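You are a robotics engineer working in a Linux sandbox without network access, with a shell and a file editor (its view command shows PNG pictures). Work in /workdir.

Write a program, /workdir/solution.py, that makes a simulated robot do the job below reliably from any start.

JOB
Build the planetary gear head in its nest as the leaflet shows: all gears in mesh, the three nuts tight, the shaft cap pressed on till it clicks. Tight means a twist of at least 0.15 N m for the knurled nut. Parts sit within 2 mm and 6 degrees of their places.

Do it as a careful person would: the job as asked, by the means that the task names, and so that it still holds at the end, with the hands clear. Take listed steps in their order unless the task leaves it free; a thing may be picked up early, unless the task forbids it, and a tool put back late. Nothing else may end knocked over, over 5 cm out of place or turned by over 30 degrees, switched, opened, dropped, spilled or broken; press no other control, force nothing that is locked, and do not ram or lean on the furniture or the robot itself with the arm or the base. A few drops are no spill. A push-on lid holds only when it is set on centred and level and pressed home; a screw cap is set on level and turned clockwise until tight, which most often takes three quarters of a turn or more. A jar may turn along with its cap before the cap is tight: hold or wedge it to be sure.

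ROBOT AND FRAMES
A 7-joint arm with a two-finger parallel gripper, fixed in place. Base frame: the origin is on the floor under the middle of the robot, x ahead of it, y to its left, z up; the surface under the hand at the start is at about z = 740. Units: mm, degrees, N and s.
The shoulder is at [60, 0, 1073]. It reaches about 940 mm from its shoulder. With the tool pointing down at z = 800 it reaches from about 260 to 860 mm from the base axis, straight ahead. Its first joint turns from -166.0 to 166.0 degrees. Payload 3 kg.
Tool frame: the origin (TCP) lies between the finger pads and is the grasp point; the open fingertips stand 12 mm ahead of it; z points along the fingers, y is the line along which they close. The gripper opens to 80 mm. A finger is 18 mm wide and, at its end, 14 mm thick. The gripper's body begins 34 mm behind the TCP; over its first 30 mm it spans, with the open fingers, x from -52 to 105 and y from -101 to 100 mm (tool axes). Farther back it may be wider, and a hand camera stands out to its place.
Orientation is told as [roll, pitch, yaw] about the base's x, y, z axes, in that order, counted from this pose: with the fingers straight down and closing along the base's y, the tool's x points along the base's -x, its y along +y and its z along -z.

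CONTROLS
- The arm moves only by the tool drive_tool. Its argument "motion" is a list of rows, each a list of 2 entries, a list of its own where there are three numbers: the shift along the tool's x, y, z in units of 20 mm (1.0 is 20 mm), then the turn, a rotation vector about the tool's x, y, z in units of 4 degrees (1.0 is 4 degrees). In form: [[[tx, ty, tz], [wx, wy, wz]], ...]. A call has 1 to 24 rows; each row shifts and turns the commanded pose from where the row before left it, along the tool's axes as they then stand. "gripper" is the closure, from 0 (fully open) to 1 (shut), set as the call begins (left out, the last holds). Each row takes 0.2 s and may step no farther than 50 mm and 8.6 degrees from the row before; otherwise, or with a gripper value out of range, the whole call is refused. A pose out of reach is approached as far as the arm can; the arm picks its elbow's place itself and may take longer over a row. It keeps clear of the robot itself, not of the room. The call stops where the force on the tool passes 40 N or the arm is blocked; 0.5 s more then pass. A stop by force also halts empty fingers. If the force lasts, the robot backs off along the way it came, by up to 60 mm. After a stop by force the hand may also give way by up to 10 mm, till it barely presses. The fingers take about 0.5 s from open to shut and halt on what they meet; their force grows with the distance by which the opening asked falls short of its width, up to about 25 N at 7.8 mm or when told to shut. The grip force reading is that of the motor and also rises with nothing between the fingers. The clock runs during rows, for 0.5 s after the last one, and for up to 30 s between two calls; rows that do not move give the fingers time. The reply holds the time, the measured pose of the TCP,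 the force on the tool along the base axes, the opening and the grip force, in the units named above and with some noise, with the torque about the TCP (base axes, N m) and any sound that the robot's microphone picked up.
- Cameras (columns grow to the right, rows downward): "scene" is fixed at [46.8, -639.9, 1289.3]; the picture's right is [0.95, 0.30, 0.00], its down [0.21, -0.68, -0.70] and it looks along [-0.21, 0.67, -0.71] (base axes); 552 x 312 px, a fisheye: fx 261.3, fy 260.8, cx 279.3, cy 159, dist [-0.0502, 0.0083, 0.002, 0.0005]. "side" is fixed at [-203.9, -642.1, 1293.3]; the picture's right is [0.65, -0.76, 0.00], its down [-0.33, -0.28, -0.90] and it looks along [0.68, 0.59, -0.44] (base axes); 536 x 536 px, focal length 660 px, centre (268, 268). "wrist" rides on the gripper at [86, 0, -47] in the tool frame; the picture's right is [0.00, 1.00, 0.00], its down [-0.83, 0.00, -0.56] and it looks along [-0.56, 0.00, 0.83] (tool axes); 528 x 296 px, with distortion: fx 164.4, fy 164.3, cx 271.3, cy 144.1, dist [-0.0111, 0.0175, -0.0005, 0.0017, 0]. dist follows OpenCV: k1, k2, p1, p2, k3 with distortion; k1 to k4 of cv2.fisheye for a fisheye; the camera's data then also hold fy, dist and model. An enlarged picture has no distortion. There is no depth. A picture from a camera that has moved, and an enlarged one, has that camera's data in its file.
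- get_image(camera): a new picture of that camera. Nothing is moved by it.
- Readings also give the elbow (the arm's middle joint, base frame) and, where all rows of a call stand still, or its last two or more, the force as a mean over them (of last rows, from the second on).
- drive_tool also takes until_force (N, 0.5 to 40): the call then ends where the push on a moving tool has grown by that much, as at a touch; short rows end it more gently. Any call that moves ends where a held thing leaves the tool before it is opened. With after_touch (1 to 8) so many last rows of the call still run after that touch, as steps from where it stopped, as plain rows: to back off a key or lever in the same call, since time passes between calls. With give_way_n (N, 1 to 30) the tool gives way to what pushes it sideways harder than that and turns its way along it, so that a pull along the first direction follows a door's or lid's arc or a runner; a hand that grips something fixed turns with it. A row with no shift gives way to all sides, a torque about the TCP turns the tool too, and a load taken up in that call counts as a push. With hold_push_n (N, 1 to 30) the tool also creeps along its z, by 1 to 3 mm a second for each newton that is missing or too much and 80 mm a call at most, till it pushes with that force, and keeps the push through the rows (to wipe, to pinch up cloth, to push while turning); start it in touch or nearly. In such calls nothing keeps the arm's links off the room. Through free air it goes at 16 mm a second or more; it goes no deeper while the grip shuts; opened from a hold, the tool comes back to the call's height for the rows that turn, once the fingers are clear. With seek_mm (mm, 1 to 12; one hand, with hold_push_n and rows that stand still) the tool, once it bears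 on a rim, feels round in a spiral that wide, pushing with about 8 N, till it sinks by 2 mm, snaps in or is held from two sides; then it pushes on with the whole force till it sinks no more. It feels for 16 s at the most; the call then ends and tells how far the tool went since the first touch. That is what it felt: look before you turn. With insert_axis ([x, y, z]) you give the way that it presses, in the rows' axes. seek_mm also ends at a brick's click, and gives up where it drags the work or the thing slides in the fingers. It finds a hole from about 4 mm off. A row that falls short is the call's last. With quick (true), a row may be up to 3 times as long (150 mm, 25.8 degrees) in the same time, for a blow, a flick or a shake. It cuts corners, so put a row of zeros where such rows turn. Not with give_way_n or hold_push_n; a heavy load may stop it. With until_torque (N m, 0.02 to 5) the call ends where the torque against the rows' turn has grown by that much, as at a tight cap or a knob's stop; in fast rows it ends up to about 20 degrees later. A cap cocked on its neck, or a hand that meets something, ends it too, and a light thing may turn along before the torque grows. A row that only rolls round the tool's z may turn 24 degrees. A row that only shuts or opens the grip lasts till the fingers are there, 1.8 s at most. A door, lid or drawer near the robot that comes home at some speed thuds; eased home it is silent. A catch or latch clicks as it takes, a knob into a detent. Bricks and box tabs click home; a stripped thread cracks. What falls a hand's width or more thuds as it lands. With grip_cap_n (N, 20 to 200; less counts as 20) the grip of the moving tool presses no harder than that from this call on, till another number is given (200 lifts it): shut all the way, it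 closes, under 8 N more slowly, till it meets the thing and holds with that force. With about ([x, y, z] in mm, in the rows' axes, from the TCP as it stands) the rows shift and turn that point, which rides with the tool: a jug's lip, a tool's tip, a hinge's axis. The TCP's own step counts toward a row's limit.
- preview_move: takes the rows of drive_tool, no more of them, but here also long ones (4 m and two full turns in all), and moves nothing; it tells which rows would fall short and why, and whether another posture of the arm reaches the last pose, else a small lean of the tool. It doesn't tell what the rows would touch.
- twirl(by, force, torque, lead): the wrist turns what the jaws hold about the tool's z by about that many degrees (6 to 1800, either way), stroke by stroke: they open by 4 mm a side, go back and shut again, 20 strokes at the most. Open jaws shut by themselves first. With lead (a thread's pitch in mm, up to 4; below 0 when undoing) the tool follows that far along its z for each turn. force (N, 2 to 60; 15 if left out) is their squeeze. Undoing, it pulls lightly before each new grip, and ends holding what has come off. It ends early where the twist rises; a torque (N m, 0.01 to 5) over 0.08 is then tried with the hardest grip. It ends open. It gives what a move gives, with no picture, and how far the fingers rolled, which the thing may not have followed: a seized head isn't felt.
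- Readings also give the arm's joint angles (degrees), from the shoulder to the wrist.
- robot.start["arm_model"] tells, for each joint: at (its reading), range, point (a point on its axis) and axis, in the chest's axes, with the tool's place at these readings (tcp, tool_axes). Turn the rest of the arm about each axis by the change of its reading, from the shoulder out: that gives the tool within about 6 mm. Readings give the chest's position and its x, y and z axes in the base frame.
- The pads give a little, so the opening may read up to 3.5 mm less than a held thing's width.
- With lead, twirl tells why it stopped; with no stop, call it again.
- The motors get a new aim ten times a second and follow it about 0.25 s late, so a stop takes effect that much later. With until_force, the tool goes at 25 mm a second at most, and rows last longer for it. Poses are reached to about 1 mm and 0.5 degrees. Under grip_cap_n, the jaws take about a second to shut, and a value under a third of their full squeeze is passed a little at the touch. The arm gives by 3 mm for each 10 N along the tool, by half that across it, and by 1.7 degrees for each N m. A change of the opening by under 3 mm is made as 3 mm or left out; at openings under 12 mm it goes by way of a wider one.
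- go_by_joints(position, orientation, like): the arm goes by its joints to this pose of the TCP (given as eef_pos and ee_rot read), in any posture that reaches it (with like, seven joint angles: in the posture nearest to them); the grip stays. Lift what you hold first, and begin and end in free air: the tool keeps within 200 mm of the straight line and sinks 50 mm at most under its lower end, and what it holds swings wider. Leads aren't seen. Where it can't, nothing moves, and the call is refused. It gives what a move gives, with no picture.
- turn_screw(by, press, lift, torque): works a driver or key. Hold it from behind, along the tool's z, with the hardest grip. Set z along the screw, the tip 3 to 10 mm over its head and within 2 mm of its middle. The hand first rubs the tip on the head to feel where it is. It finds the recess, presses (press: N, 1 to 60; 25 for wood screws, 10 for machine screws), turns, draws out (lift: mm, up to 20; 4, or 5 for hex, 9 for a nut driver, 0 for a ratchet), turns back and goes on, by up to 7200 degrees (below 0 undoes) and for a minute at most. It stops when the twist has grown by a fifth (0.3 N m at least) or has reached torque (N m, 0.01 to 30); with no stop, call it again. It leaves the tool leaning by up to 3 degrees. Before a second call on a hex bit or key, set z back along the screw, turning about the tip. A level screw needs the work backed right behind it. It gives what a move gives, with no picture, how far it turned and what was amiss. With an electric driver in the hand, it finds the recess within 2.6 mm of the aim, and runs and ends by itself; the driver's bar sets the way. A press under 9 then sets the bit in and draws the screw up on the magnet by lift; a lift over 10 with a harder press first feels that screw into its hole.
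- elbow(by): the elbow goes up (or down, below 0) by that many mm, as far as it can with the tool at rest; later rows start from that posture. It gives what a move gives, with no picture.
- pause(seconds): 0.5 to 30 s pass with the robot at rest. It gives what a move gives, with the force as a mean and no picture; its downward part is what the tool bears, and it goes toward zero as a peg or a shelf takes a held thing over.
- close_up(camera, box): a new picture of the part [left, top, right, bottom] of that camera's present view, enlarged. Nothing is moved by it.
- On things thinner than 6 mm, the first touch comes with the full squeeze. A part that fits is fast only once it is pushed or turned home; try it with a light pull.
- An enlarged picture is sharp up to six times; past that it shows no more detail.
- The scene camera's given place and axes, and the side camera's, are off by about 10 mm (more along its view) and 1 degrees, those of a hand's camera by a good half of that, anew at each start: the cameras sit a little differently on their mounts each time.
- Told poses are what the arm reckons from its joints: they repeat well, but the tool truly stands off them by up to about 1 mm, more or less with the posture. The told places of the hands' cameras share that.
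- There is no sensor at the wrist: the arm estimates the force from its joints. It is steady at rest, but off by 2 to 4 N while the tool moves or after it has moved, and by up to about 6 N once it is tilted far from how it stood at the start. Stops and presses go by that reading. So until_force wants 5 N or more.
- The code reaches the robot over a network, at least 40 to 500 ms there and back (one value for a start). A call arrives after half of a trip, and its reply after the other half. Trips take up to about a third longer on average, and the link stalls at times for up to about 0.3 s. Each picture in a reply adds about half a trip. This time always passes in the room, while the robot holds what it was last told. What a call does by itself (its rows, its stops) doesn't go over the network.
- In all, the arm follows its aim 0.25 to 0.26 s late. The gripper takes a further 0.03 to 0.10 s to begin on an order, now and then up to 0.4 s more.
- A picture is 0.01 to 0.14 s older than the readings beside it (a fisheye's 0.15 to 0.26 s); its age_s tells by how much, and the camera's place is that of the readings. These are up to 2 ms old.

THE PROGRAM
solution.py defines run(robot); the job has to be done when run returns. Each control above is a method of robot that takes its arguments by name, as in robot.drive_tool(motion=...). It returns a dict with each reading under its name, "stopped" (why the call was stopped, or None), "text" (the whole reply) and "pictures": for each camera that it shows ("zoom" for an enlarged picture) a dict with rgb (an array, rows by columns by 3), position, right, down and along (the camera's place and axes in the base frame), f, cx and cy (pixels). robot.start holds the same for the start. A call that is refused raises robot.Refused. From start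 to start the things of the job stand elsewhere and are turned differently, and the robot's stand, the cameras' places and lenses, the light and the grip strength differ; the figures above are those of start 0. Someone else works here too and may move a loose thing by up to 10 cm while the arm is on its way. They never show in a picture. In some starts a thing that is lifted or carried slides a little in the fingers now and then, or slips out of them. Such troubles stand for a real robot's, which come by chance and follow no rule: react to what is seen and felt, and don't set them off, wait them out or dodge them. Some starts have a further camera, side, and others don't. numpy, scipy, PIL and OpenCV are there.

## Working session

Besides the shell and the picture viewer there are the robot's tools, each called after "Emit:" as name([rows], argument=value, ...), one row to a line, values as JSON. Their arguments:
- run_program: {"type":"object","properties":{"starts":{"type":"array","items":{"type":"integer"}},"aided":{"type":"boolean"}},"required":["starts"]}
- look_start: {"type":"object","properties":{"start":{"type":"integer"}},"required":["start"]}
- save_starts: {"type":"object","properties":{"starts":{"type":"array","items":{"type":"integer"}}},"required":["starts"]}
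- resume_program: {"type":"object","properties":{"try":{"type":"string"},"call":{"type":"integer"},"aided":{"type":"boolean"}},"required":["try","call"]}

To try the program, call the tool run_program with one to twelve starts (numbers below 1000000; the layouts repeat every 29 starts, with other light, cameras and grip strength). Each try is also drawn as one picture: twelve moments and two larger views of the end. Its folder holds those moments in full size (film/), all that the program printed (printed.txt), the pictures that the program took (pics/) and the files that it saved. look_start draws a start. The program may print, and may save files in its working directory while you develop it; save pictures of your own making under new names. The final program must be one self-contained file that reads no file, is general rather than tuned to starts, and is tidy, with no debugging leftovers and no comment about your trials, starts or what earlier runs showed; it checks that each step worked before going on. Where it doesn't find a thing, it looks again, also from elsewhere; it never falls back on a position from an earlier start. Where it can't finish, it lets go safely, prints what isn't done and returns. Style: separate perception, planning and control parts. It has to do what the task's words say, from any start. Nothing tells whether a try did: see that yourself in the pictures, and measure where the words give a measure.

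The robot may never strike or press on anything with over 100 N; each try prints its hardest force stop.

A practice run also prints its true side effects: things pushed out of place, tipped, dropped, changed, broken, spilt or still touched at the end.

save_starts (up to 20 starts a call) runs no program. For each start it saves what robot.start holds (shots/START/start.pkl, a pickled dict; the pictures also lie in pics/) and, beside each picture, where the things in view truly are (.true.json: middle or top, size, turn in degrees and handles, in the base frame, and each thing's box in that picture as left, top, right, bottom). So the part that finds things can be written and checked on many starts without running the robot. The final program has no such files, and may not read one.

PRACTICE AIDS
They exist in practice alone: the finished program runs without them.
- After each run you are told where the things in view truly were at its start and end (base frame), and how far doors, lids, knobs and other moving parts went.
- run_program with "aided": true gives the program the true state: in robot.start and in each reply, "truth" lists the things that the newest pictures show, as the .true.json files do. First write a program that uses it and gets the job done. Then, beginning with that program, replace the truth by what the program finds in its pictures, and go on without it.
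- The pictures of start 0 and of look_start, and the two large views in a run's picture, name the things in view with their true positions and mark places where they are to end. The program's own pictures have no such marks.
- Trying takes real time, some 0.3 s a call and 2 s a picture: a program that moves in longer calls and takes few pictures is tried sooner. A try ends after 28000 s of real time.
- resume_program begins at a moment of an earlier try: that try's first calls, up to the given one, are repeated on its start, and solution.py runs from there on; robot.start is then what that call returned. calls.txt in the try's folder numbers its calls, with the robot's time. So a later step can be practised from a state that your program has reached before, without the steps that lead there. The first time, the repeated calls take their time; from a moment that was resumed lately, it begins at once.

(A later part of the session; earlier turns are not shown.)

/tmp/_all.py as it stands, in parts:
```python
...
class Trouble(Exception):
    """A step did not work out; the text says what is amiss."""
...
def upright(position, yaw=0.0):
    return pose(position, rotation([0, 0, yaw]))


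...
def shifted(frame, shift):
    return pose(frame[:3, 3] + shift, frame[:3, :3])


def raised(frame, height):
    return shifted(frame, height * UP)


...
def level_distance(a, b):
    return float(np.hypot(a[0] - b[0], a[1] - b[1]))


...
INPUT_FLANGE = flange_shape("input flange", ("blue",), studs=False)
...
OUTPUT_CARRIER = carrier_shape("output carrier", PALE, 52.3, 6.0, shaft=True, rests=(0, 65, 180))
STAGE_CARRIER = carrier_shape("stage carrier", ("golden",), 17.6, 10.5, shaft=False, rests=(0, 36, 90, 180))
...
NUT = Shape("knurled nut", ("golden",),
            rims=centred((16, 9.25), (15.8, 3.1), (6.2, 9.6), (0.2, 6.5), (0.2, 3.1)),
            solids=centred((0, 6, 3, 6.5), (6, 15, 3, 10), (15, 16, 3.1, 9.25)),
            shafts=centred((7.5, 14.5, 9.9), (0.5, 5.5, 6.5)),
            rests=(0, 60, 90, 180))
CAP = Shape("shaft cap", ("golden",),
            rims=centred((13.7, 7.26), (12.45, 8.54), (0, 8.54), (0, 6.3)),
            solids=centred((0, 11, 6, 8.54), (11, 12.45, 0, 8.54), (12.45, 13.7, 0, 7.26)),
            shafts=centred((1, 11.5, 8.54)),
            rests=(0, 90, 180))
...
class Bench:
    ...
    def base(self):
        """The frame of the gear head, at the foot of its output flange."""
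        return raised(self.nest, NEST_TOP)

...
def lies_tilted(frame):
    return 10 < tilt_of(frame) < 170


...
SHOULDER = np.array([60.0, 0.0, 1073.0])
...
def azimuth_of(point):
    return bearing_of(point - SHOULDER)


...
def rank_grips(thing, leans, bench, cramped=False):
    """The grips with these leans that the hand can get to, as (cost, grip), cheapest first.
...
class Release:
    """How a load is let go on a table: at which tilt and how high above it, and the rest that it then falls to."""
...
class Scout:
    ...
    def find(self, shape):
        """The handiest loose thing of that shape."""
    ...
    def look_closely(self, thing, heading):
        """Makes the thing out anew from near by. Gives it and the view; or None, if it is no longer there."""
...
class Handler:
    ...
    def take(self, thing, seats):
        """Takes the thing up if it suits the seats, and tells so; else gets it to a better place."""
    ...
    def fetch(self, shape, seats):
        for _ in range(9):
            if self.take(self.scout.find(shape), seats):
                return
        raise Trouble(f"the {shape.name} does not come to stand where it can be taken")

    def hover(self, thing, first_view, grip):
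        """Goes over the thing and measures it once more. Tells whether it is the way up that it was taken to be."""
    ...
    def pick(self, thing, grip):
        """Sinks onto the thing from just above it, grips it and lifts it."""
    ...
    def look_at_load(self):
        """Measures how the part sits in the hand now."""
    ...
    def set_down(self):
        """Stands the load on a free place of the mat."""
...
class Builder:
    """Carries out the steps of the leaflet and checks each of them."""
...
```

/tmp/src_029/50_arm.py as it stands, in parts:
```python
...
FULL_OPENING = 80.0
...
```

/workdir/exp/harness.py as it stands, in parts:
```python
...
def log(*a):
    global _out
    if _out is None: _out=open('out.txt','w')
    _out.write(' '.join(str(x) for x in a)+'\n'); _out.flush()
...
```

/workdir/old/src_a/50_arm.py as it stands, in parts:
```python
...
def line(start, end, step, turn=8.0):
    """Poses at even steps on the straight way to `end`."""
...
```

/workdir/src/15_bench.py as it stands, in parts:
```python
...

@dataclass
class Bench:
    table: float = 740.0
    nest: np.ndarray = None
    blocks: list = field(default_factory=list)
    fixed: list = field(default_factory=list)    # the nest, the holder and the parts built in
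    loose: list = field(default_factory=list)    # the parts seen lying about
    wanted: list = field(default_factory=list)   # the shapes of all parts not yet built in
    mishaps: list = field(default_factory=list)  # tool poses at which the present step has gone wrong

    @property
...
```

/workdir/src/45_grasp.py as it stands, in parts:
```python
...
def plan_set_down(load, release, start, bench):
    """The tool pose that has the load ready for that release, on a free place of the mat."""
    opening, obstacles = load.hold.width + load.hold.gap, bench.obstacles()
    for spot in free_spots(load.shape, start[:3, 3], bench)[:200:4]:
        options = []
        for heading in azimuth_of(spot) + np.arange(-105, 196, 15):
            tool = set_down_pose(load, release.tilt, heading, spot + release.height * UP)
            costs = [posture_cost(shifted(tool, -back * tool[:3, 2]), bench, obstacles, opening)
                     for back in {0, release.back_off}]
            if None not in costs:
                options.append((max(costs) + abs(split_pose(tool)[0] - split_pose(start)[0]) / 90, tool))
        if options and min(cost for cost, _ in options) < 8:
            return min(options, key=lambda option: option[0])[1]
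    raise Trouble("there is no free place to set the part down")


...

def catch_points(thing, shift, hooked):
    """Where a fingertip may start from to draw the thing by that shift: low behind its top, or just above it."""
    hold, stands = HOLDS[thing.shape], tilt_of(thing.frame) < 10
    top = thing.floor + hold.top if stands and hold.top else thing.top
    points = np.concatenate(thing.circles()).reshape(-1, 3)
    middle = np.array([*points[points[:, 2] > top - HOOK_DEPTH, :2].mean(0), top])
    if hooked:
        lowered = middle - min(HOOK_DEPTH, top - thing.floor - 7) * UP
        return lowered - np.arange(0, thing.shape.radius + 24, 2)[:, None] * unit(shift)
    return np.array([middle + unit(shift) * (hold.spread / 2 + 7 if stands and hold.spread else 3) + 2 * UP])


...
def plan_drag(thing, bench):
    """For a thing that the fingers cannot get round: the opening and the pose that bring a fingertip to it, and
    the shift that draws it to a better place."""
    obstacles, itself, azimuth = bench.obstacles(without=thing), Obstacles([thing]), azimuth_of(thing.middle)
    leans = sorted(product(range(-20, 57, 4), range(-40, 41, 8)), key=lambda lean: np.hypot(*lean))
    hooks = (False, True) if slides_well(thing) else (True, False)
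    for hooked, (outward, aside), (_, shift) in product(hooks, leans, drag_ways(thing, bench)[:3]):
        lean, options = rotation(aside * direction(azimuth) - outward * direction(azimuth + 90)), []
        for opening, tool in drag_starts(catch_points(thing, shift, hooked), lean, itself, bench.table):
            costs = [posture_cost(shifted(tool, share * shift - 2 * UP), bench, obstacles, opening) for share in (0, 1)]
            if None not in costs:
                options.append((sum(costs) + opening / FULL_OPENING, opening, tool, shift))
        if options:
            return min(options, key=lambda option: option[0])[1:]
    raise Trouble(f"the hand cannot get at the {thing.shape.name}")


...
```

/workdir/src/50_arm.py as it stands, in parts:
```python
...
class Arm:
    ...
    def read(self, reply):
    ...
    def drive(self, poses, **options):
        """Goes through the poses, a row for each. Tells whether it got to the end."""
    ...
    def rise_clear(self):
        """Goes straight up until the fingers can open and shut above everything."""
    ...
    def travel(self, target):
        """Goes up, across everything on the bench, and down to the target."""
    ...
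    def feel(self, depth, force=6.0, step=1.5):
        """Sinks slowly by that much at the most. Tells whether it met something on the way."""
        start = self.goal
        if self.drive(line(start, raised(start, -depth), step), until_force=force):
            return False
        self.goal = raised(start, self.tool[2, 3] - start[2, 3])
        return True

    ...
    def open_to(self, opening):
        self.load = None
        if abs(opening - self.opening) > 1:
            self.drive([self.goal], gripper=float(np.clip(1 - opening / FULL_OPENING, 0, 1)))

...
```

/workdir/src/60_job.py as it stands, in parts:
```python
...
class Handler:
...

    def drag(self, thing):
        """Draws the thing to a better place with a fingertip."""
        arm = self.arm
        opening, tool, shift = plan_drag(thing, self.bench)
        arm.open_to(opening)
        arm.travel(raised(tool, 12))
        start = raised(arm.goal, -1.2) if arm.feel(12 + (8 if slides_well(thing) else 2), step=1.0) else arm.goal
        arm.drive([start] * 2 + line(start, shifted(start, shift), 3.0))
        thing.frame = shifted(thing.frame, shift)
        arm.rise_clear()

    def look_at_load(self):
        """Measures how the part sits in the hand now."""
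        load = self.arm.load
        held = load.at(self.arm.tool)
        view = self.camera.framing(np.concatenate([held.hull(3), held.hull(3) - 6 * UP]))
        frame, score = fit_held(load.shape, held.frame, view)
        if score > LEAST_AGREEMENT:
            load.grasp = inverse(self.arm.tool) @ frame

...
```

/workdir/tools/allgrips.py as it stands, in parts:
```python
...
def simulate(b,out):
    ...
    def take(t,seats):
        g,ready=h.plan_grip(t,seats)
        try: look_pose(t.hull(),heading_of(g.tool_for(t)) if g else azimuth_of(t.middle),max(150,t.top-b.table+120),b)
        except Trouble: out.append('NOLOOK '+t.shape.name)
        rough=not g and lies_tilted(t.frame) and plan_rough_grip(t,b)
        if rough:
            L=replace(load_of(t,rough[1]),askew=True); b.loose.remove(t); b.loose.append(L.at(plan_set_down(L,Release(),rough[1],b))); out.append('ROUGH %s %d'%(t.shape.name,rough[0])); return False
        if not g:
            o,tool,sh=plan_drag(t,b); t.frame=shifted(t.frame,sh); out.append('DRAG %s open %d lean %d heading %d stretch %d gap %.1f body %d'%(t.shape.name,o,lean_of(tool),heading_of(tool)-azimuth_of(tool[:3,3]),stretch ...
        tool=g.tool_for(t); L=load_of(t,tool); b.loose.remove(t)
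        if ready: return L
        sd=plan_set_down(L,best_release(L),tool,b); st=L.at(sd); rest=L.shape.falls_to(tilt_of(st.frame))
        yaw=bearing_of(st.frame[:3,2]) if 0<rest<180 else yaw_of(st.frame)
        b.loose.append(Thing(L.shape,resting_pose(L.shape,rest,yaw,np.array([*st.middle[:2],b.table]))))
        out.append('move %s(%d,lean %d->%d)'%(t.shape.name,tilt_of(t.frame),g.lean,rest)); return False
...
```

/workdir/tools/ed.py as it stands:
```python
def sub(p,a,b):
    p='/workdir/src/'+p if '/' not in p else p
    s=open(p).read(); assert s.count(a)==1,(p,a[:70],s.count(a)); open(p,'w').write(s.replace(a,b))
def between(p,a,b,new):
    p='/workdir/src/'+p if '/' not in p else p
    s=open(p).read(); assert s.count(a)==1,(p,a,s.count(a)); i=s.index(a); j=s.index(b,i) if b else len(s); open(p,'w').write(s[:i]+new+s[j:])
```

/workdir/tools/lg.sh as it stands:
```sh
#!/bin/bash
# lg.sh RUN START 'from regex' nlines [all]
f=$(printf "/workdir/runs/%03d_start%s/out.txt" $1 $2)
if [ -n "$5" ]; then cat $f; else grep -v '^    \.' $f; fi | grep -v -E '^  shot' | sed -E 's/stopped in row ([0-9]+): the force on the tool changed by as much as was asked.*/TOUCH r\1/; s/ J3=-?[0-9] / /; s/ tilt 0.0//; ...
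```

```bash
cd /workdir; cat > /tmp/e4.py <<'E'
exec(open('/workdir/tools/ed.py').read())
S,B,G,A,J='/workdir/src/10_shapes.py','/workdir/src/15_bench.py','/workdir/src/45_grasp.py','/workdir/src/50_arm.py','/workdir/src/60_job.py'
sub(G,'''def catch_points(thing, shift, hooked):''','''@dataclass
class Drag:
    """How a thing is drawn over the table: from that pose the fingertip sinks by `depth` at the most, and shifts."""
    opening: float
    tool: np.ndarray
    depth: float
    shift: np.ndarray


def catch_points(thing, shift, hooked):''')
sub(G,'''    """For a thing that the fingers cannot get round: the opening and the pose that bring a fingertip to it, and
    the shift that draws it to a better place."""''','''    """The way to draw a thing that the fingers cannot get round to a better place."""''')
sub(G,"options.append((sum(costs) + opening / FULL_OPENING, opening, tool, shift))","options.append((sum(costs) + opening / FULL_OPENING, Drag(opening, tool, 2 if hooked else 8, shift)))")
sub(G,'''            return min(options, key=lambda option: option[0])[1:]
    raise Trouble(f"the hand cannot get''','''            return min(options, key=lambda option: option[0])[1]
    raise Trouble(f"the hand cannot get''')
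between(J,"    def drag(self, thing):","    def look_at_load",'''    def drag(self, thing):
        """Draws the thing to a better place with a fingertip."""
        arm, drag = self.arm, plan_drag(thing, self.bench)
        arm.open_to(drag.opening)
        arm.travel(raised(drag.tool, 12))
        start = raised(arm.goal, -1.2) if arm.feel(12 + drag.depth, step=1.0) else arm.goal
        arm.drive([start] * 2 + line(start, shifted(start, drag.shift), 3.0))
        thing.frame = shifted(thing.frame, drag.shift)
        arm.rise_clear()

''')
E
python3 /tmp/e4.py; sed -i 's/o,tool,sh=plan_drag(t,b);/d=plan_drag(t,b); o,tool,sh=d.opening,d.tool,d.shift;/' tools/allgrips.py; cat exp/trace.py; cat exp/quick.py; cat tools/build.py
```

```text
import sys as _sys, functools as _ft
_G=globals(); _ctx={}; _rec=[]
def _d(x):
    if isinstance(x,Thing): return x.shape.name+' '+describe(x.frame)
    if isinstance(x,Shape): return x.name
    if isinstance(x,Step): return '%s/%d'%(x.shape.name,x.place)
    if isinstance(x,Grip): return 'grip%s lean %d gap %d'%(tuple(round(float(p),1) for p in x.place),x.lean,x.gap)
    if isinstance(x,np.ndarray) and x.shape==(4,4): return describe(x)
    if isinstance(x,(tuple,list)): return '('+', '.join(_d(y) for y in x[:4])+')' if len(x)<5 else '[%d]'%len(x)
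    if isinstance(x,(float,np.floating)): return '%.2f'%x
    if isinstance(x,View): return 'view'
    if callable(x): return 'fn'
    return str(x)[:60]
def _wrap(owner,name,pre=False,post=None):
    fn=owner[name] if isinstance(owner,dict) else getattr(owner,name)
    @_ft.wraps(fn)
    def w(*a,**k):
        args=a if isinstance(owner,dict) else a[1:]
        if pre: log('>',name,*[_d(x) for x in args])
        try: r=fn(*a,**k)
        except Trouble as e:
            if pre: log('!',name,e)
            raise
        if post: post(r,*a)
        return r
    if isinstance(owner,dict): owner[name]=w
    else: setattr(owner,name,w)
def _pack(v): return (cv2.imencode('.png',v.rgb)[1].tobytes(),dict(position=v.told[:3,3],right=v.told[:3,0],down=v.told[:3,1],along=v.told[:3,2],f=v.focal[0],fy=v.focal[1],cx=v.centre[0]+.5,cy=v.centre[1]+.5,dist=v.lens),v.tool,v.opening,_ctx['camera'].mount.copy())
def _keep(tag,views,*extra):
    b=_ctx['bench']; T=lambda L:[(t.shape.name,t.frame) for t in L]
    with open('rec.pkl','ab') as f: pickle.dump((tag,_shots[0],[_pack(v) for v in views],extra,dict(table=b.table,nest=b.nest,fixed=T(b.fixed),loose=T(b.loose),wanted=[s.name for s in b.wanted],blocks=[(k.normals,k.offsets) for k in b.blocks],mat=_ctx['scout'].mat)),f)
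def _rel(f): return describe(inverse(_ctx['bench'].base)@f)
def _p_identify(r,v,mat,b,patch,exp=None):
    who=_sys._getframe(2).f_code.co_name; log('  identify',who,patch.mean(0)[:2],'->',_d(r))
    if who!='scan' or r is None or _ctx.get('late'): shot('id '+who,v,[(r.shape,r.frame)] if r else [])
    _keep('identify',[v],patch,r and (r.shape.name,r.frame))
def _p_measure(r,t,vs,bl): log('  measure',_d(r[0]),'moved',(r[0][:3,3]-t.position),'score %.2f'%r[1]); shot('measure',vs[-1],[(t.shape,r[0])],bl); _keep('measure',vs,t.shape.name,t.frame)
def _p_held(r,sh,f,v):
    g0,g1=inverse(v.tool)@f,inverse(v.tool)@r[0]; log('  held',sh.name,g1[:3,3],'change',g1[:3,3]-g0[:3,3],rotation_vector(g1[:3,:3]@g0[:3,:3].T),'score %.2f'%r[1],'phase %.1f'%tooth_phase(v,r[0]) if sh.period==24 else ''); shot('held',v,[(sh,r[0])]); _keep('held',[v],sh.name,f)
def _p_seated(r,sh,seat,v,hi,bl): log('  seated',sh.name,describe(inverse(seat)@r[0]),'score %.2f'%r[1]); shot('seated',v,[(sh,r[0])],bl); _keep('seated',[v],sh.name,seat,hi)
def _p_pins(r,p,n,v,bl): log('  pins',n,_rel(r)); _keep('pins',[v],p,n)
def _p_cal(r,vs,n,m): log('  cal',r[0],describe(r[1]),['%.2f'%agreement(NEST,r[1],[v]) for v in vs],[(inverse(r[1])@refine(NEST,r[1],[v],[1,1,1,0,0,1]))[:3,3].round(1).tolist() for v in vs]); _keep('cal',vs,n)
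def _p_refine(r,sh,f,vs,*a):
    if _sys._getframe(2).f_code.co_name=='fit_gripped':
        g0,g1=inverse(vs[0].tool)@f,inverse(vs[0].tool)@r; log('  shut',g1[:3,3],'change',g1[:3,3]-g0[:3,3],rotation_vector(g1[:3,:3]@g0[:3,:3].T),'score %.2f'%agreement(sh,r,vs),'phase %.1f'%tooth_phase(vs[0],r) if sh.period==24 else ''); shot('shut',vs[0],[(sh,r)]); _keep('shut',vs,sh.name,f)
_wrap(_G,'identify',post=_p_identify); _wrap(_G,'measure',post=_p_measure); _wrap(_G,'fit_held',post=_p_held); _wrap(_G,'fit_seated',post=_p_seated); _wrap(_G,'fit_pins',post=_p_pins); _wrap(_G,'calibrate',post=_p_cal); _wrap(_G,'refine',post=_p_refine)
_wrap(_G,'new_patches',post=lambda r,v,*a:(log('  patches',len(r)),shot('scan',v),_keep('scan',[v])))
_wrap(_G,'find_leaflet',post=lambda r,v,m,n:log('  leaflet',r and (describe(inverse(n)@r[0]),r[1])))
_wrap(_G,'vanished',post=lambda r,*a:r and log('  vanished',_d(r)))
_wrap(Handler,'plan_grip',post=lambda r,s,t,seats:log('  plan',_d(r),r[0] and 'heading %.0f'%heading_of(r[0].tool_for(t))))
for _n in ('hover','pick','drag','set_down','work_free'): _wrap(Handler,_n,pre=True)
for _n in ('survey','touch_nest','look_closely'): _wrap(Scout,_n,pre=True)
for _n in ('insert','recover','finish'): _wrap(Builder,_n,pre=True)
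_wrap(Handler,'take_off',pre=True); _wrap(Arm,'tighten',post=lambda r,*a:log('  TWIST',r))
_wrap(Builder,'press_home',pre=True,post=lambda r,*a:log('  pressed',r))
def _p_low(r,a,*x):
    if _ctx['bench'].nest is not None: log('     tips %.1f'%(a.tool[2,3]-12-_ctx['bench'].base[2,3]),'load '+_rel(a.load.at(a.tool).frame) if a.load else '')
TORQUE=False; _wrap(Arm,'feel',post=_p_low); _wrap(Arm,'press',post=_p_low)
_inst=Builder.install
def _install(s,step):
    _ctx['late']=True; log('==== STEP',_d(step),'call',s.arm.robot.n,'real %.0f'%(time.time()-_t0))
    if STEPS.index(step)>=STOP_AT: raise Trouble('stop')
    return _inst(s,step)
Builder.install=_install
_si=Scout.__init__
def _sinit(s,arm,camera,bench): _si(s,arm,camera,bench); _ctx.update(scout=s,camera=camera,bench=bench)
Scout.__init__=_sinit
_print=print
def print(*a): log('PRINT',*a)
STOP_AT=99; _run=run; _t0=time.time()
def run(robot):
    try: _run(Spy(robot))
    except Exception: log(traceback.format_exc())
    log('END real %.0f cpu %.0f'%(time.time()-_t0,time.process_time()))
_bring=Builder.bring; _finish=Builder.finish
def _qbring(s,step):
    if STEPS.index(step)<14: return _bring(s,step)
    s.handler.clear_nest(); s.handler.fetch(step.shape,s.seats(step))
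    choice=best_seat(s.arm.load,s.seats(step),s.bench.obstacles()); log('  QUICK seat',choice and choice[0])
    s.arm.travel(raised(s.arm.load.tool_for(choice[1]),step.entry+10)); s.handler.look_at_load()
    s.handler.set_down(); s.bench.fixed.append(s.bench.loose.pop()); s.bench.wanted.remove(step.shape)
def _qfinish(s,step):
    if STEPS.index(step)<14: return _finish(s,step)
Builder.bring=_qbring; Builder.finish=_qfinish
import sys, glob, base64, pickle, zlib
src=''.join(open(f).read() for f in sorted(glob.glob('/workdir/src/*.py')))
args=sys.argv[1:]
if args:
    src+='\n\n'+open('/workdir/exp/harness.py').read()
    for a in args:
        if a.endswith('.pkl'): src+='\nSTATE=%r\n'%base64.b64encode(zlib.compress(open(a,'rb').read()))
        elif a.endswith('.py'): src+='\n\n'+open(a).read()
        else: src+='\n'+a+'\n'
open('/workdir/solution.py','w').write(src); compile(src,'solution.py','exec'); print('built',len(src.splitlines()),'lines')
```

```bash
cd /workdir; cat > exp/f1.py <<'E'
def _flip(h,shape):
    global best_release
    sc,b=h.scout,h.bench
    t,v=sc.look_closely(sc.find(shape),azimuth_of(sc.find(shape).middle))
    grips=rank_grips(t,[22],b) or rank_grips(t,[18],b)
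    if not grips:
        h.take(t,[]); t,v=sc.look_closely(sc.find(shape),azimuth_of(sc.find(shape).middle)); grips=rank_grips(t,[22],b) or rank_grips(t,[18],b)
    g=grips[0][1]; h.hover(t,v,g); h.pick(t,g)
    keep=best_release; best_release=lambda load:Release(106,25,0)
    try: h.set_down()
    finally: best_release=keep
def _install2(s,step):
    _ctx['late']=True; h,b,sc=s.handler,s.bench,s.scout
    def attempt(name,fn):
        log('==== STEP',name,'call',s.arm.robot.n,'real %.0f'%(time.time()-_t0)); b.mishaps=[]
        for _ in range(3):
            try: fn(); return
            except Trouble as e:
                log('PRINT trouble',e); b.mishaps.append(s.arm.target)
                if s.arm.load: h.set_down()
                s.arm.rise_clear()
    def upright_again(shape):
        h.fetch(shape,[b.base@upright([0,0,60],y) for y in range(0,360,15)]); h.look_at_load(); h.set_down()
    def far_nut():
        for _ in range(4):
            t=max((t for t in b.loose if t.shape is NUT),key=lambda t:level_distance(t.middle,SHOULDER))
            if level_distance(t.middle,SHOULDER)<800: return
            h.take(t,[])
    def hook(shape):
        for _ in range(2):
            t=sc.find(shape); r=sc.look_closely(t,azimuth_of(t.middle))
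            if r: h.drag(r[0])
        t=sc.find(shape); sc.look_closely(t,azimuth_of(t.middle))
    if any(t.shape is OUTPUT_CARRIER and lies_tilted(t.frame) for t in b.loose):
        attempt('carrier',lambda:upright_again(OUTPUT_CARRIER))
    for shape in (INPUT_FLANGE,STAGE_CARRIER):
        attempt('flip '+shape.name,lambda:_flip(h,shape)); attempt('back '+shape.name,lambda:upright_again(shape))
    attempt('far nut',far_nut)
    attempt('hook',lambda:hook(CAP))
    raise Trouble('stop')
Builder.install=_install2
E
python3 tools/build.py exp/trace.py exp/f1.py
```

```text
built 2831 lines
```

Emit:
run_program(starts=[160,189,218,147])

```text
start 160: the program ran to its end; ended at 583 s after 265 calls; force stops 0; side effects: none; picture: runs/040_start160/film.png
truly, at the start (base frame, mm): output flange middle [452.0, 588.0, 776.0], turned -145.0 degrees; gear head bearing middle [106.0, 674.0, 745.0], turned 73.0 degrees; gear head bearing middle [281.0, 569.0, 745.0], turned -9.0 degrees; output carrier middle [393.0, 397.0, 778.0], turned -147.0 degrees; stage carrier middle [569.0, 230.0, 755.0], turned -126.0 degrees; tall ring gear middle [205.0, 744.0, 755.0], turned 84.0 degrees; short ring gear middle [537.0, 443.0, 749.0], turned 165.0 degrees; steel planet gear middle [82.0, 799.0, 746.0], turned -26.0 degrees; steel planet gear middle [31.0, 624.0, 746.0], turned -123.0 degrees; steel planet gear middle [185.0, 543.0, 746.0], turned 71.0 degrees; nylon planet gear middle [283.0, 495.0, 746.0], turned -155.0 degrees; nylon planet gear middle [486.0, 183.0, 746.0], turned -109.0 degrees; nylon planet gear middle [414.0, 237.0, 746.0], turned 147.0 degrees; input pinion middle [704.0, 167.0, 763.0], turned 147.0 degrees; input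 flange middle [684.0, 333.0, 749.0], turned 138.0 degrees; knurled nut middle [439.0, 354.0, 748.0], turned -80.0 degrees
truly, at the end (base frame, mm): output flange middle [452.0, 588.0, 776.0], turned -145.0 degrees; gear head bearing middle [106.0, 674.0, 745.0], turned 73.0 degrees; gear head bearing middle [281.0, 569.0, 745.0], turned -9.0 degrees; output carrier middle [393.0, 397.0, 778.0], turned -147.0 degrees; stage carrier middle [573.0, 248.0, 755.0], turned -145.0 degrees; tall ring gear middle [205.0, 744.0, 755.0], turned 84.0 degrees; short ring gear middle [537.0, 443.0, 749.0], turned 165.0 degrees; steel planet gear middle [82.0, 799.0, 746.0], turned -26.0 degrees; steel planet gear middle [31.0, 624.0, 746.0], turned -123.0 degrees; steel planet gear middle [185.0, 543.0, 746.0], turned 71.0 degrees; nylon planet gear middle [283.0, 495.0, 746.0], turned -155.0 degrees; nylon planet gear middle [486.0, 183.0, 746.0], turned -109.0 degrees; nylon planet gear middle [414.0, 237.0, 746.0], turned 147.0 degrees; input pinion middle [737.0, 150.0, 749.0], turned 38.0 degrees; input flange middle [578.0, 74.0, 749.0], turned -36.0 degrees; knurled nut middle [439.0, 354.0, 748.0], turned -80.0 degrees

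start 189: the program ran to its end; ended at 535 s after 224 calls; force stops 0; side effects: none; picture: runs/040_start189/film.png
truly, at the start (base frame, mm): output flange middle [452.0, 588.0, 776.0], turned -145.0 degrees; gear head bearing middle [106.0, 674.0, 745.0], turned 73.0 degrees; gear head bearing middle [281.0, 569.0, 745.0], turned -9.0 degrees; output carrier middle [393.0, 397.0, 778.0], turned -147.0 degrees; stage carrier middle [569.0, 230.0, 755.0], turned -126.0 degrees; tall ring gear middle [205.0, 744.0, 755.0], turned 84.0 degrees; short ring gear middle [537.0, 443.0, 749.0], turned 165.0 degrees; steel planet gear middle [82.0, 799.0, 746.0], turned -26.0 degrees; steel planet gear middle [31.0, 624.0, 746.0], turned -123.0 degrees; steel planet gear middle [185.0, 543.0, 746.0], turned 71.0 degrees; nylon planet gear middle [283.0, 495.0, 746.0], turned -155.0 degrees; nylon planet gear middle [486.0, 183.0, 746.0], turned -109.0 degrees; nylon planet gear middle [414.0, 237.0, 746.0], turned 147.0 degrees; input pinion middle [704.0, 167.0, 763.0], turned 147.0 degrees; input flange middle [684.0, 333.0, 749.0], turned 138.0 degrees; knurled nut middle [439.0, 354.0, 748.0], turned -80.0 degrees
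truly, at the end (base frame, mm): output flange middle [452.0, 588.0, 776.0], turned -145.0 degrees; gear head bearing middle [106.0, 674.0, 745.0], turned 73.0 degrees; gear head bearing middle [281.0, 569.0, 745.0], turned -9.0 degrees; output carrier middle [393.0, 397.0, 778.0], turned -147.0 degrees; stage carrier middle [559.0, 261.0, 755.0], turned -131.0 degrees; tall ring gear middle [205.0, 744.0, 755.0], turned 84.0 degrees; short ring gear middle [537.0, 443.0, 749.0], turned 165.0 degrees; steel planet gear middle [82.0, 799.0, 746.0], turned -26.0 degrees; steel planet gear middle [31.0, 624.0, 746.0], turned -123.0 degrees; steel planet gear middle [185.0, 543.0, 746.0], turned 71.0 degrees; nylon planet gear middle [283.0, 495.0, 746.0], turned -155.0 degrees; nylon planet gear middle [486.0, 183.0, 746.0], turned -109.0 degrees; nylon planet gear middle [414.0, 237.0, 746.0], turned 147.0 degrees; input pinion middle [728.0, 196.0, 749.0], turned 138.0 degrees; input flange middle [579.0, 73.0, 749.0], turned -36.0 degrees; knurled nut middle [439.0, 354.0, 748.0], turned -80.0 degrees

start 218: the program ran to its end; ended at 292 s after 134 calls; force stops 0; side effects: none; picture: runs/040_start218/film.png
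truly, at the start (base frame, mm): output flange middle [452.0, 588.0, 776.0], turned -145.0 degrees; gear head bearing middle [106.0, 674.0, 745.0], turned 73.0 degrees; gear head bearing middle [281.0, 569.0, 745.0], turned -9.0 degrees; output carrier middle [393.0, 397.0, 778.0], turned -147.0 degrees; stage carrier middle [569.0, 230.0, 755.0], turned -126.0 degrees; tall ring gear middle [205.0, 744.0, 755.0], turned 84.0 degrees; short ring gear middle [537.0, 443.0, 749.0], turned 165.0 degrees; steel planet gear middle [82.0, 799.0, 746.0], turned -26.0 degrees; steel planet gear middle [31.0, 624.0, 746.0], turned -123.0 degrees; steel planet gear middle [185.0, 543.0, 746.0], turned 71.0 degrees; nylon planet gear middle [283.0, 495.0, 746.0], turned -155.0 degrees; nylon planet gear middle [486.0, 183.0, 746.0], turned -109.0 degrees; nylon planet gear middle [414.0, 237.0, 746.0], turned 147.0 degrees; input pinion middle [704.0, 167.0, 763.0], turned 147.0 degrees; input flange middle [684.0, 333.0, 749.0], turned 138.0 degrees; knurled nut middle [439.0, 354.0, 748.0], turned -80.0 degrees
truly, at the end (base frame, mm): output flange middle [452.0, 588.0, 776.0], turned -145.0 degrees; gear head bearing middle [106.0, 674.0, 745.0], turned 73.0 degrees; gear head bearing middle [281.0, 569.0, 745.0], turned -9.0 degrees; output carrier middle [393.0, 397.0, 778.0], turned -147.0 degrees; stage carrier middle [632.0, 226.0, 755.0], turned -126.0 degrees; tall ring gear middle [205.0, 744.0, 755.0], turned 84.0 degrees; short ring gear middle [537.0, 443.0, 749.0], turned 165.0 degrees; steel planet gear middle [82.0, 799.0, 746.0], turned -26.0 degrees; steel planet gear middle [31.0, 624.0, 746.0], turned -123.0 degrees; steel planet gear middle [185.0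, 543.0, 746.0], turned 71.0 degrees; nylon planet gear middle [283.0, 495.0, 746.0], turned -155.0 degrees; nylon planet gear middle [486.0, 183.0, 746.0], turned -109.0 degrees; nylon planet gear middle [414.0, 237.0, 746.0], turned 147.0 degrees; input pinion middle [704.0, 167.0, 763.0], turned 147.0 degrees; input flange middle [581.0, 76.0, 749.0], turned -22.0 degrees; knurled nut middle [439.0, 354.0, 748.0], turned -80.0 degrees

start 147: the program ran to its end; ended at 702 s after 323 calls; force stops 0; side effects: none; picture: runs/040_start147/film.png
truly, at the start (base frame, mm): output flange middle [334.0, 132.0, 776.0], turned -68.0 degrees; gear head bearing middle [554.0, 486.0, 745.0], turned 84.0 degrees; gear head bearing middle [330.0, 36.0, 745.0], turned -165.0 degrees; output carrier middle [490.0, 93.0, 759.0], turned 80.0 degrees; stage carrier middle [427.0, -136.0, 755.0], turned 56.0 degrees; tall ring gear middle [713.0, 295.0, 755.0], turned 132.0 degrees; short ring gear middle [595.0, -147.0, 749.0], turned -166.0 degrees; steel planet gear middle [582.0, 230.0, 746.0], turned 178.0 degrees; steel planet gear middle [639.0, 396.0, 746.0], turned -51.0 degrees; steel planet gear middle [538.0, 376.0, 746.0], turned -75.0 degrees; nylon planet gear middle [387.0, -347.0, 746.0], turned -95.0 degrees; nylon planet gear middle [589.0, -11.0, 746.0], turned 125.0 degrees; nylon planet gear middle [472.0, -260.0, 746.0], turned 73.0 degrees; input pinion middle [376.0, -36.0, 763.0], turned -67.0 degrees; input flange middle [623.0, -288.0, 749.0], turned 57.0 degrees; knurled nut middle [318.0, -166.0, 748.0], turned 107.0 degrees
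truly, at the end (base frame, mm): output flange middle [334.0, 132.0, 776.0], turned -68.0 degrees; gear head bearing middle [554.0, 486.0, 745.0], turned 84.0 degrees; gear head bearing middle [330.0, 36.0, 745.0], turned -165.0 degrees; output carrier middle [472.0, 240.0, 772.0], turned 172.0 degrees; stage carrier middle [371.0, -459.0, 755.0], turned 61.0 degrees; tall ring gear middle [713.0, 295.0, 755.0], turned 132.0 degrees; short ring gear middle [595.0, -147.0, 749.0], turned -166.0 degrees; steel planet gear middle [582.0, 230.0, 746.0], turned 178.0 degrees; steel planet gear middle [639.0, 396.0, 746.0], turned -51.0 degrees; steel planet gear middle [538.0, 376.0, 746.0], turned -75.0 degrees; nylon planet gear middle [387.0, -347.0, 746.0], turned -95.0 degrees; nylon planet gear middle [589.0, -11.0, 746.0], turned 125.0 degrees; nylon planet gear middle [472.0, -260.0, 746.0], turned 73.0 degrees; input pinion middle [376.0, -36.0, 763.0], turned -67.0 degrees; input flange middle [509.0, -414.0, 749.0], turned 107.0 degrees; knurled nut middle [318.0, -166.0, 748.0], turned 107.0 degrees
```

```bash
cd /workdir; bash tools/lg.sh 40 160 'STEP flip' 200 | grep -v -E '^     tips|gripp=0\.' | cut -c1-165
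```

```text
==== STEP flip input flange call 67 real 265
> look_closely input flange [689.80 328.58 740.30] yaw 18.0 27.55
   #69 elbow n0 by=200 t190 [721.7 345.2 842.7] [-0.1 0.1 27.5] F[0 0 0] w0.0 g16 J7=-4 out of reach, approached as far as the arm can: row 1
  identify look_closely [692.9  330.23] -> input flange [689.16 328.67 740.30] yaw 18.4
> hover input flange [689.16 328.67 740.30] yaw 18.4 view grip(30.0, 0.0) lean 22 gap 10
  measure [689.01 328.68 740.65] yaw 18.4 moved [-0.15  0.01  0.35] score 0.60
> pick input flange [689.01 328.68 740.65] yaw 18.4 grip(30.0, 0.0) lean 22 gap 10
   #78 drive n4 until=8 t205 [687.5 327.2 764.0] [0.2 -22.2 48.3] F[0 1 -1] w49.5 g0 J7=-38 
   #79 drive n1 gripp=1 t207 [687.6 327.3 764.1] [0.2 -22.2 48.3] F[0 1 -1] w39.4 g25 J7=-38 
  shut [ 7.15  0.11 22.41] change [ 0.11  0.15 -0.04] [ 0.16 -0.    0.38] score 0.35 
> set_down
  held input flange [ 8.48  0.03 22.77] change [ 1.33 -0.08  0.36] [ 0.01 -1.99 -0.28] score 0.38 
   #87 drive n6 until=6 t221 [581.6 67.0 803.5] [-4.6 85.9 -56.1] F[2 3 -4] w39.4 g26 J7=29 
==== STEP back input flange call 90 real 307
  plan (grip(0.0, 0.0) lean 22 gap 4, False) heading 13
   #91 drive n1 gripp=0 t227 [619.0 20.6 829.3] [-4.6 85.9 -56.1] F[1 3 -4] w80.0 g0 J7=35 
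> look_closely input flange [572.43 78.70 757.90] yaw 13.4 tilt 180.0 13.40
  identify look_closely [575.86  79.53] -> input flange [579.15 142.24 740.30] yaw 85.1
  plan (grip(330.0, 0.0) lean 0 gap 10, True) heading 55
> hover input flange [579.15 142.24 740.30] yaw 85.1 view grip(330.0, 0.0) lean 0 gap 10
  measure [579.06 142.10 740.62] yaw 85.1 moved [-0.09 -0.14  0.32] score 0.62
> pick input flange [579.06 142.10 740.62] yaw 85.1 grip(330.0, 0.0) lean 0 gap 10
   #101 drive n4 until=8 t248 [578.6 142.7 760.9] [0.1 0.1 55.2] F[0 1 0] w49.9 g0 J7=-34 
   #102 drive n1 gripp=1 t250 [578.7 142.7 761.0] [0.1 0.1 55.1] F[0 1 0] w39.8 g26 J7=-34 
  shut [ 0.26  0.23 20.38] change [0.01 0.25 0.  ] [-0.   -0.    0.01] score 0.66 
  held input flange [ 0.15  0.05 20.49] change [-0.11 -0.17  0.11] [-0.06  0.07 -0.  ] score 0.67 
> set_down
  held input flange [ 0.11  0.25 20.37] change [-0.04  0.2  -0.12] [ 0.02 -0.04  0.05] score 0.69 
   #110 drive n10 until=6 t260 [572.6 78.6 760.8] [0.1 0.0 53.8] F[0 1 0] w39.8 g26 J7=-40 TOUCH r7
==== STEP flip stage carrier call 112 real 345
> look_closely stage carrier [569.78 229.58 740.30] yaw 54.5 24.24
  identify look_closely [572.89 231.07] -> stage carrier [568.96 230.16 740.30] yaw 54.5
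> hover stage carrier [568.96 230.16 740.30] yaw 54.5 view grip(300.0, 0.0) lean 22 gap 10
   #118 elbow n0 by=200 t276 [566.6 230.4 847.7] [0.4 -21.9 -5.6] F[0 1 -1] w64.7 g0 J3=-26 J7=55 out of reach, approached as far as the arm can: row 1
  measure [568.94 230.19 740.27] yaw 54.5 moved [-0.02  0.04 -0.03] score 0.73
> pick stage carrier [568.94 230.19 740.27] yaw 54.5 grip(300.0, 0.0) lean 22 gap 10
   #122 drive n8 until=8 t281 [567.0 230.2 759.7] [-0.3 -21.9 -5.3] F[1 0 0] w64.7 g0 J3=-25 J7=58 
   #123 drive n1 gripp=1 t283 [567.0 230.1 759.5] [-0.3 -21.9 -5.3] F[1 0 0] w55.0 g26 J3=-25 J7=57 
  shut [ 5.75 -0.02 18.42] change [ 0.36 -0.1  -0.14] [-0.02 -0.   -0.05] score 0.83 
> set_down
! set_down there is no free place to set the part down
PRINT trouble there is no free place to set the part down
> set_down
  held stage carrier [ 5.68 -0.11 18.1 ] change [-0.07 -0.09 -0.31] [-0.13 -0.03  0.03] score 0.82 
   #130 drive n10 until=6 t294 [571.6 247.4 759.4] [-0.4 -21.6 10.9] F[-1 0 1] w55.0 g26 J3=-16 J7=39 TOUCH r8
> look_closely stage carrier [573.07 247.43 740.30] yaw 70.7 25.75
  identify look_closely [576.08 248.97] -> stage carrier [573.40 246.96 740.30] yaw 70.6
> hover stage carrier [573.40 246.96 740.30] yaw 70.6 view grip(300.0, 0.0) lean 22 gap 10
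  measure [573.38 247.00 740.38] yaw 70.6 moved [-0.03  0.04  0.08] score 0.75
> pick stage carrier [573.38 247.00 740.38] yaw 70.6 grip(300.0, 0.0) lean 22 gap 10
   #141 drive n8 until=8 t314 [571.9 246.4 760.4] [-0.2 -21.8 10.6] F[1 2 -1] w64.7 g0 J3=-17 J7=40 
   #142 drive n1 gripp=1 t316 [571.8 246.3 760.0] [-0.3 -21.8 10.7] F[1 2 -1] w55.0 g26 J3=-17 J7=40 
  shut [ 5.57  0.12 18.91] change [-0.16  0.05  0.06] [0.05 0.   0.14] score 0.77 
> set_down
! set_down there is no free place to set the part down
PRINT trouble there is no free place to set the part down
> set_down
   #146 elbow n0 by=200 t324 [572.7 245.5 851.8] [-0.2 -21.7 70.6] F[1 1 -2] w55.0 g26 J3=24 J7=-75 out of reach, approached as far as the arm can: row 1
  held stage carrier [ 5.93 -0.02 19.29] change [ 0.36 -0.14  0.39] [-0.14  0.04  0.05] score 0.80 
   #150 drive n10 until=6 t330 [572.0 246.8 760.4] [-0.3 -21.8 71.2] F[-1 1 0] w55.0 g26 J3=25 J7=-79 TOUCH r9
> look_closely stage carrier [572.69 248.33 740.30] yaw 130.9 25.84
  identify look_closely [575.74 249.83] -> stage carrier [572.66 248.31 740.30] yaw 130.8
> hover stage carrier [572.66 248.31 740.30] yaw 130.8 view grip(300.0, 0.0) lean 22 gap 10
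   #158 elbow n0 by=200 t346 [571.6 247.0 848.3] [-0.1 -21.9 71.1] F[0 2 -1] w64.7 g0 J3=25 J7=-76 out of reach, approached as far as the arm can: row 1
  measure [572.64 248.29 740.53] yaw 130.8 moved [-0.01 -0.02  0.23] score 0.79
> pick stage carrier [572.64 248.29 740.53] yaw 130.8 grip(300.0, 0.0) lean 22 gap 10
   #162 drive n8 until=8 t352 [572.2 245.9 759.3] [-0.1 -21.9 70.6] F[0 1 -1] w64.7 g0 J3=26 J7=-80 
   #163 drive n1 gripp=1 t353 [572.2 246.0 759.4] [-0.1 -21.9 70.6] F[0 1 -1] w55.0 g26 J3=26 J7=-80 
  shut [ 5.38  0.08 18.18] change [ 0.48  0.05 -0.19] [0.01 0.   0.03] score 0.76 
> set_down
  held stage carrier [ 5.27 -0.44 18.28] change [-0.11 -0.52  0.1 ] [-0.01  0.16  0.14] score 0.81 
   #170 drive n4  t365 [522.3 274.1 808.5] [2.8 83.9 -25.9] F[1 2 -4] w55.0 g26 J3=13 J7=33 the wrist leant on something, up to 26 N | stopped in row 3: the arm was 
   #171 drive n6 until=6 t367 [525.2 275.5 806.3] [6.2 83.3 -22.5] F[1 3 -4] w55.0 g26 J3=13 J7=33 the wrist leant on something, up to 25 N
   #173 drive n12  t370 [574.8 245.7 806.6] [3.7 84.0 -25.0] F[1 2 -3] w64.7 g0 J3=13 J7=38 the wrist leant on something, up to 26 N
==== STEP back stage carrier call 174 real 445
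  plan (grip(108.0, 0.0) lean 22 gap 10, False) heading -2
> look_closely stage carrier [520.86 277.34 769.50] yaw -110.2 tilt 180.0 -2.19
  identify look_closely [524.19 277.21] -> stage carrier [553.54 260.66 740.30] yaw 174.3
  plan (grip(264.0, 0.0) lean 0 gap 10, True) heading 78
> hover stage carrier [553.54 260.66 740.30] yaw 174.3 view grip(264.0, 0.0) lean 0 gap 10
  measure [552.55 260.57 740.34] yaw 174.5 moved [-0.99 -0.09  0.04] score 0.45
  measure [552.45 260.52 769.77] yaw 174.5 tilt 180.0 moved [-0.1  -0.04  0.23] score 0.74
  plan (grip(192.0, 0.0) lean 22 gap 10, False) heading 7
> hover stage carrier [552.45 260.52 769.77] yaw 174.5 tilt 180.0 view grip(192.0, 0.0) lean 22 gap 10
  measure [552.44 260.54 769.24] yaw 174.4 tilt 180.0 moved [-0.01  0.01 -0.53] score 0.52
  measure [552.44 260.68 740.00] yaw 173.4 moved [-0.01  0.14 -0.04] score 0.31
> pick stage carrier [552.44 260.54 769.24] yaw 174.4 tilt 180.0 grip(192.0, 0.0) lean 22 gap 10
   #186 drive n8 until=8 t401 [550.3 260.1 759.4] [0.1 -22.0 6.1] F[0 0 0] w64.7 g0 J3=-22 J7=50 
   #187 drive n1 gripp=1 t402 [550.3 260.1 759.4] [0.0 -21.9 6.1] F[0 0 0] w55.0 g26 J3=-22 J7=50 
  shut [-6.06 -0.43 -8.17] change [-0.36 -0.43  0.15] [0.18 0.   0.45] score 0.46 
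> set_down
   #191 elbow n0 by=200 t411 [560.3 257.7 872.2] [0.3 78.1 -76.9] F[1 4 -4] w55.0 g26 J7=29 out of reach, approached as far as the arm can: row 1
  held stage carrier [-5.67 -0.67 -8.28] change [ 0.38 -0.24 -0.11] [-0.09 -0.63  0.38] score 0.50 
   #195 drive n6 until=6 t417 [559.9 257.5 789.0] [1.1 78.8 -76.2] F[1 4 -5] w55.0 g26 J7=23 
  plan (grip(96.0, 0.0) lean 0 gap 10, True) heading 70
> look_closely stage carrier [558.17 262.39 740.30] yaw -26.2 69.82
  identify look_closely [559.28 265.59] -> stage carrier [570.48 235.19 740.30] yaw 156.4
  plan (grip(276.0, 0.0) lean 0 gap 10, True) heading 72
> hover stage carrier [570.48 235.19 740.30] yaw 156.4 view grip(276.0, 0.0) lean 0 gap 10
  measure [570.51 235.23 740.58] yaw 156.4 moved [0.03 0.04 0.28] score 0.73
> pick stage carrier [570.51 235.23 740.58] yaw 156.4 grip(276.0, 0.0) lean 0 gap 10
   #208 drive n7 until=8 t446 [570.3 235.0 760.3] [0.1 0.0 72.2] F[-1 1 0] w64.7 g0 J7=-49 
   #209 drive n1 gripp=1 t448 [570.2 235.1 760.5] [0.1 0.0 72.2] F[-1 1 0] w54.6 g26 J7=-49 
  shut [-0.27  0.12 19.92] change [-0.05  0.15  0.  ] [-0.    0.   -0.16] score 0.85 
  held stage carrier [-0.53  0.01 19.8 ] change [-0.26 -0.11 -0.12] [-0.02  0.06 -0.01] score 0.84 
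> set_down
  held stage carrier [-0.52 -0.12 20.02] change [ 0.01 -0.13  0.23] [ 0.05 -0.04  0.02] score 0.83 
   #217 drive n10 until=6 t458 [572.3 247.7 760.5] [0.2 0.0 70.7] F[0 1 0] w54.6 g26 J7=-46 TOUCH r9
==== STEP far nut call 219 real 524
  plan (grip(256.0, 0.0) lean -57 gap 10, False) heading -104
> look_closely knurled nut [801.37 459.97 740.30] yaw 0.0 -104.00
  identify look_closely [805.36 462.44] -> knurled nut [800.70 460.76 740.30] yaw -0.0
  plan (grip(256.0, 0.0) lean -57 gap 10, False) heading -104
> hover knurled nut [800.70 460.76 740.30] yaw -0.0 view grip(256.0, 0.0) lean -57 gap 10
  measure [800.45 460.56 740.82] yaw -0.0 moved [-0.25 -0.2   0.52] score 0.63
> pick knurled nut [800.45 460.56 740.82] yaw -0.0 grip(256.0, 0.0) lean -57 gap 10
   #230 drive n4 until=8 t504 [799.5 453.2 761.5] [-0.4 57.1 -104.5] F[0 3 -4] w29.6 g0 J3=13 J7=79 
   #231 drive n1 gripp=1 t505 [799.5 453.1 761.3] [-0.4 57.0 -104.6] F[0 3 -4] w18.7 g26 J3=13 J7=79 
  shut [-13.23  -0.57  17.23] change [-0.12 -0.62 -0.18] [-0.  0. -0.] score 0.94 
> set_down
  held knurled nut [-11.49  -0.32  16.46] change [ 1.74  0.25 -0.77] [-0.01  0.46 -0.  ] score 0.73 
   #240 drive n10 until=6 t527 [218.8 438.6 761.2] [-0.1 56.4 84.9] F[0 -3 2] w18.3 g26 J7=-2 TOUCH r7
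==== STEP hook call 242 real 594
> look_closely shaft cap [647.73 402.52 740.30] yaw -0.0 34.41
  identify look_closely [648.88 403.36] -> shaft cap [645.37 402.55 740.30] yaw -0.0
> drag shaft cap [645.37 402.55 740.30] yaw -0.0
   #246 drive n1 gripp=1 t538 [697.7 437.1 842.6] [0.2 0.0 34.6] F[-2 -1 0] w0.0 g20 J7=1 
   #249 drive n14 until=6 t547 [663.2 418.9 755.9] [-0.1 -0.1 79.7] F[-1 0 -1] w0.0 g21 J7=-40 
> look_closely shaft cap [610.90 373.63 740.30] yaw -0.0 34.15
  identify look_closely [611.2  373.85] -> shaft cap [631.55 371.20 740.30] yaw -0.0
> drag shaft cap [631.55 371.20 740.30] yaw -0.0
   #257 drive n14 until=6 t565 [649.7 386.7 755.8] [0.1 -0.1 78.0] F[0 -1 0] w0.0 g20 J7=-40 
> look_closely shaft cap [597.08 342.28 740.30] yaw -0.0 32.51
  identify look_closely [597.37 342.51] -> shaft cap [617.96 340.29 740.30] yaw -0.0
PRINT Stopped: stop. Not built in: output flange, bearing, output carrier, tall ring gear, steel planet gear, steel planet gear, steel planet gear, stage carrier, sh
END real 630 cpu 179
```

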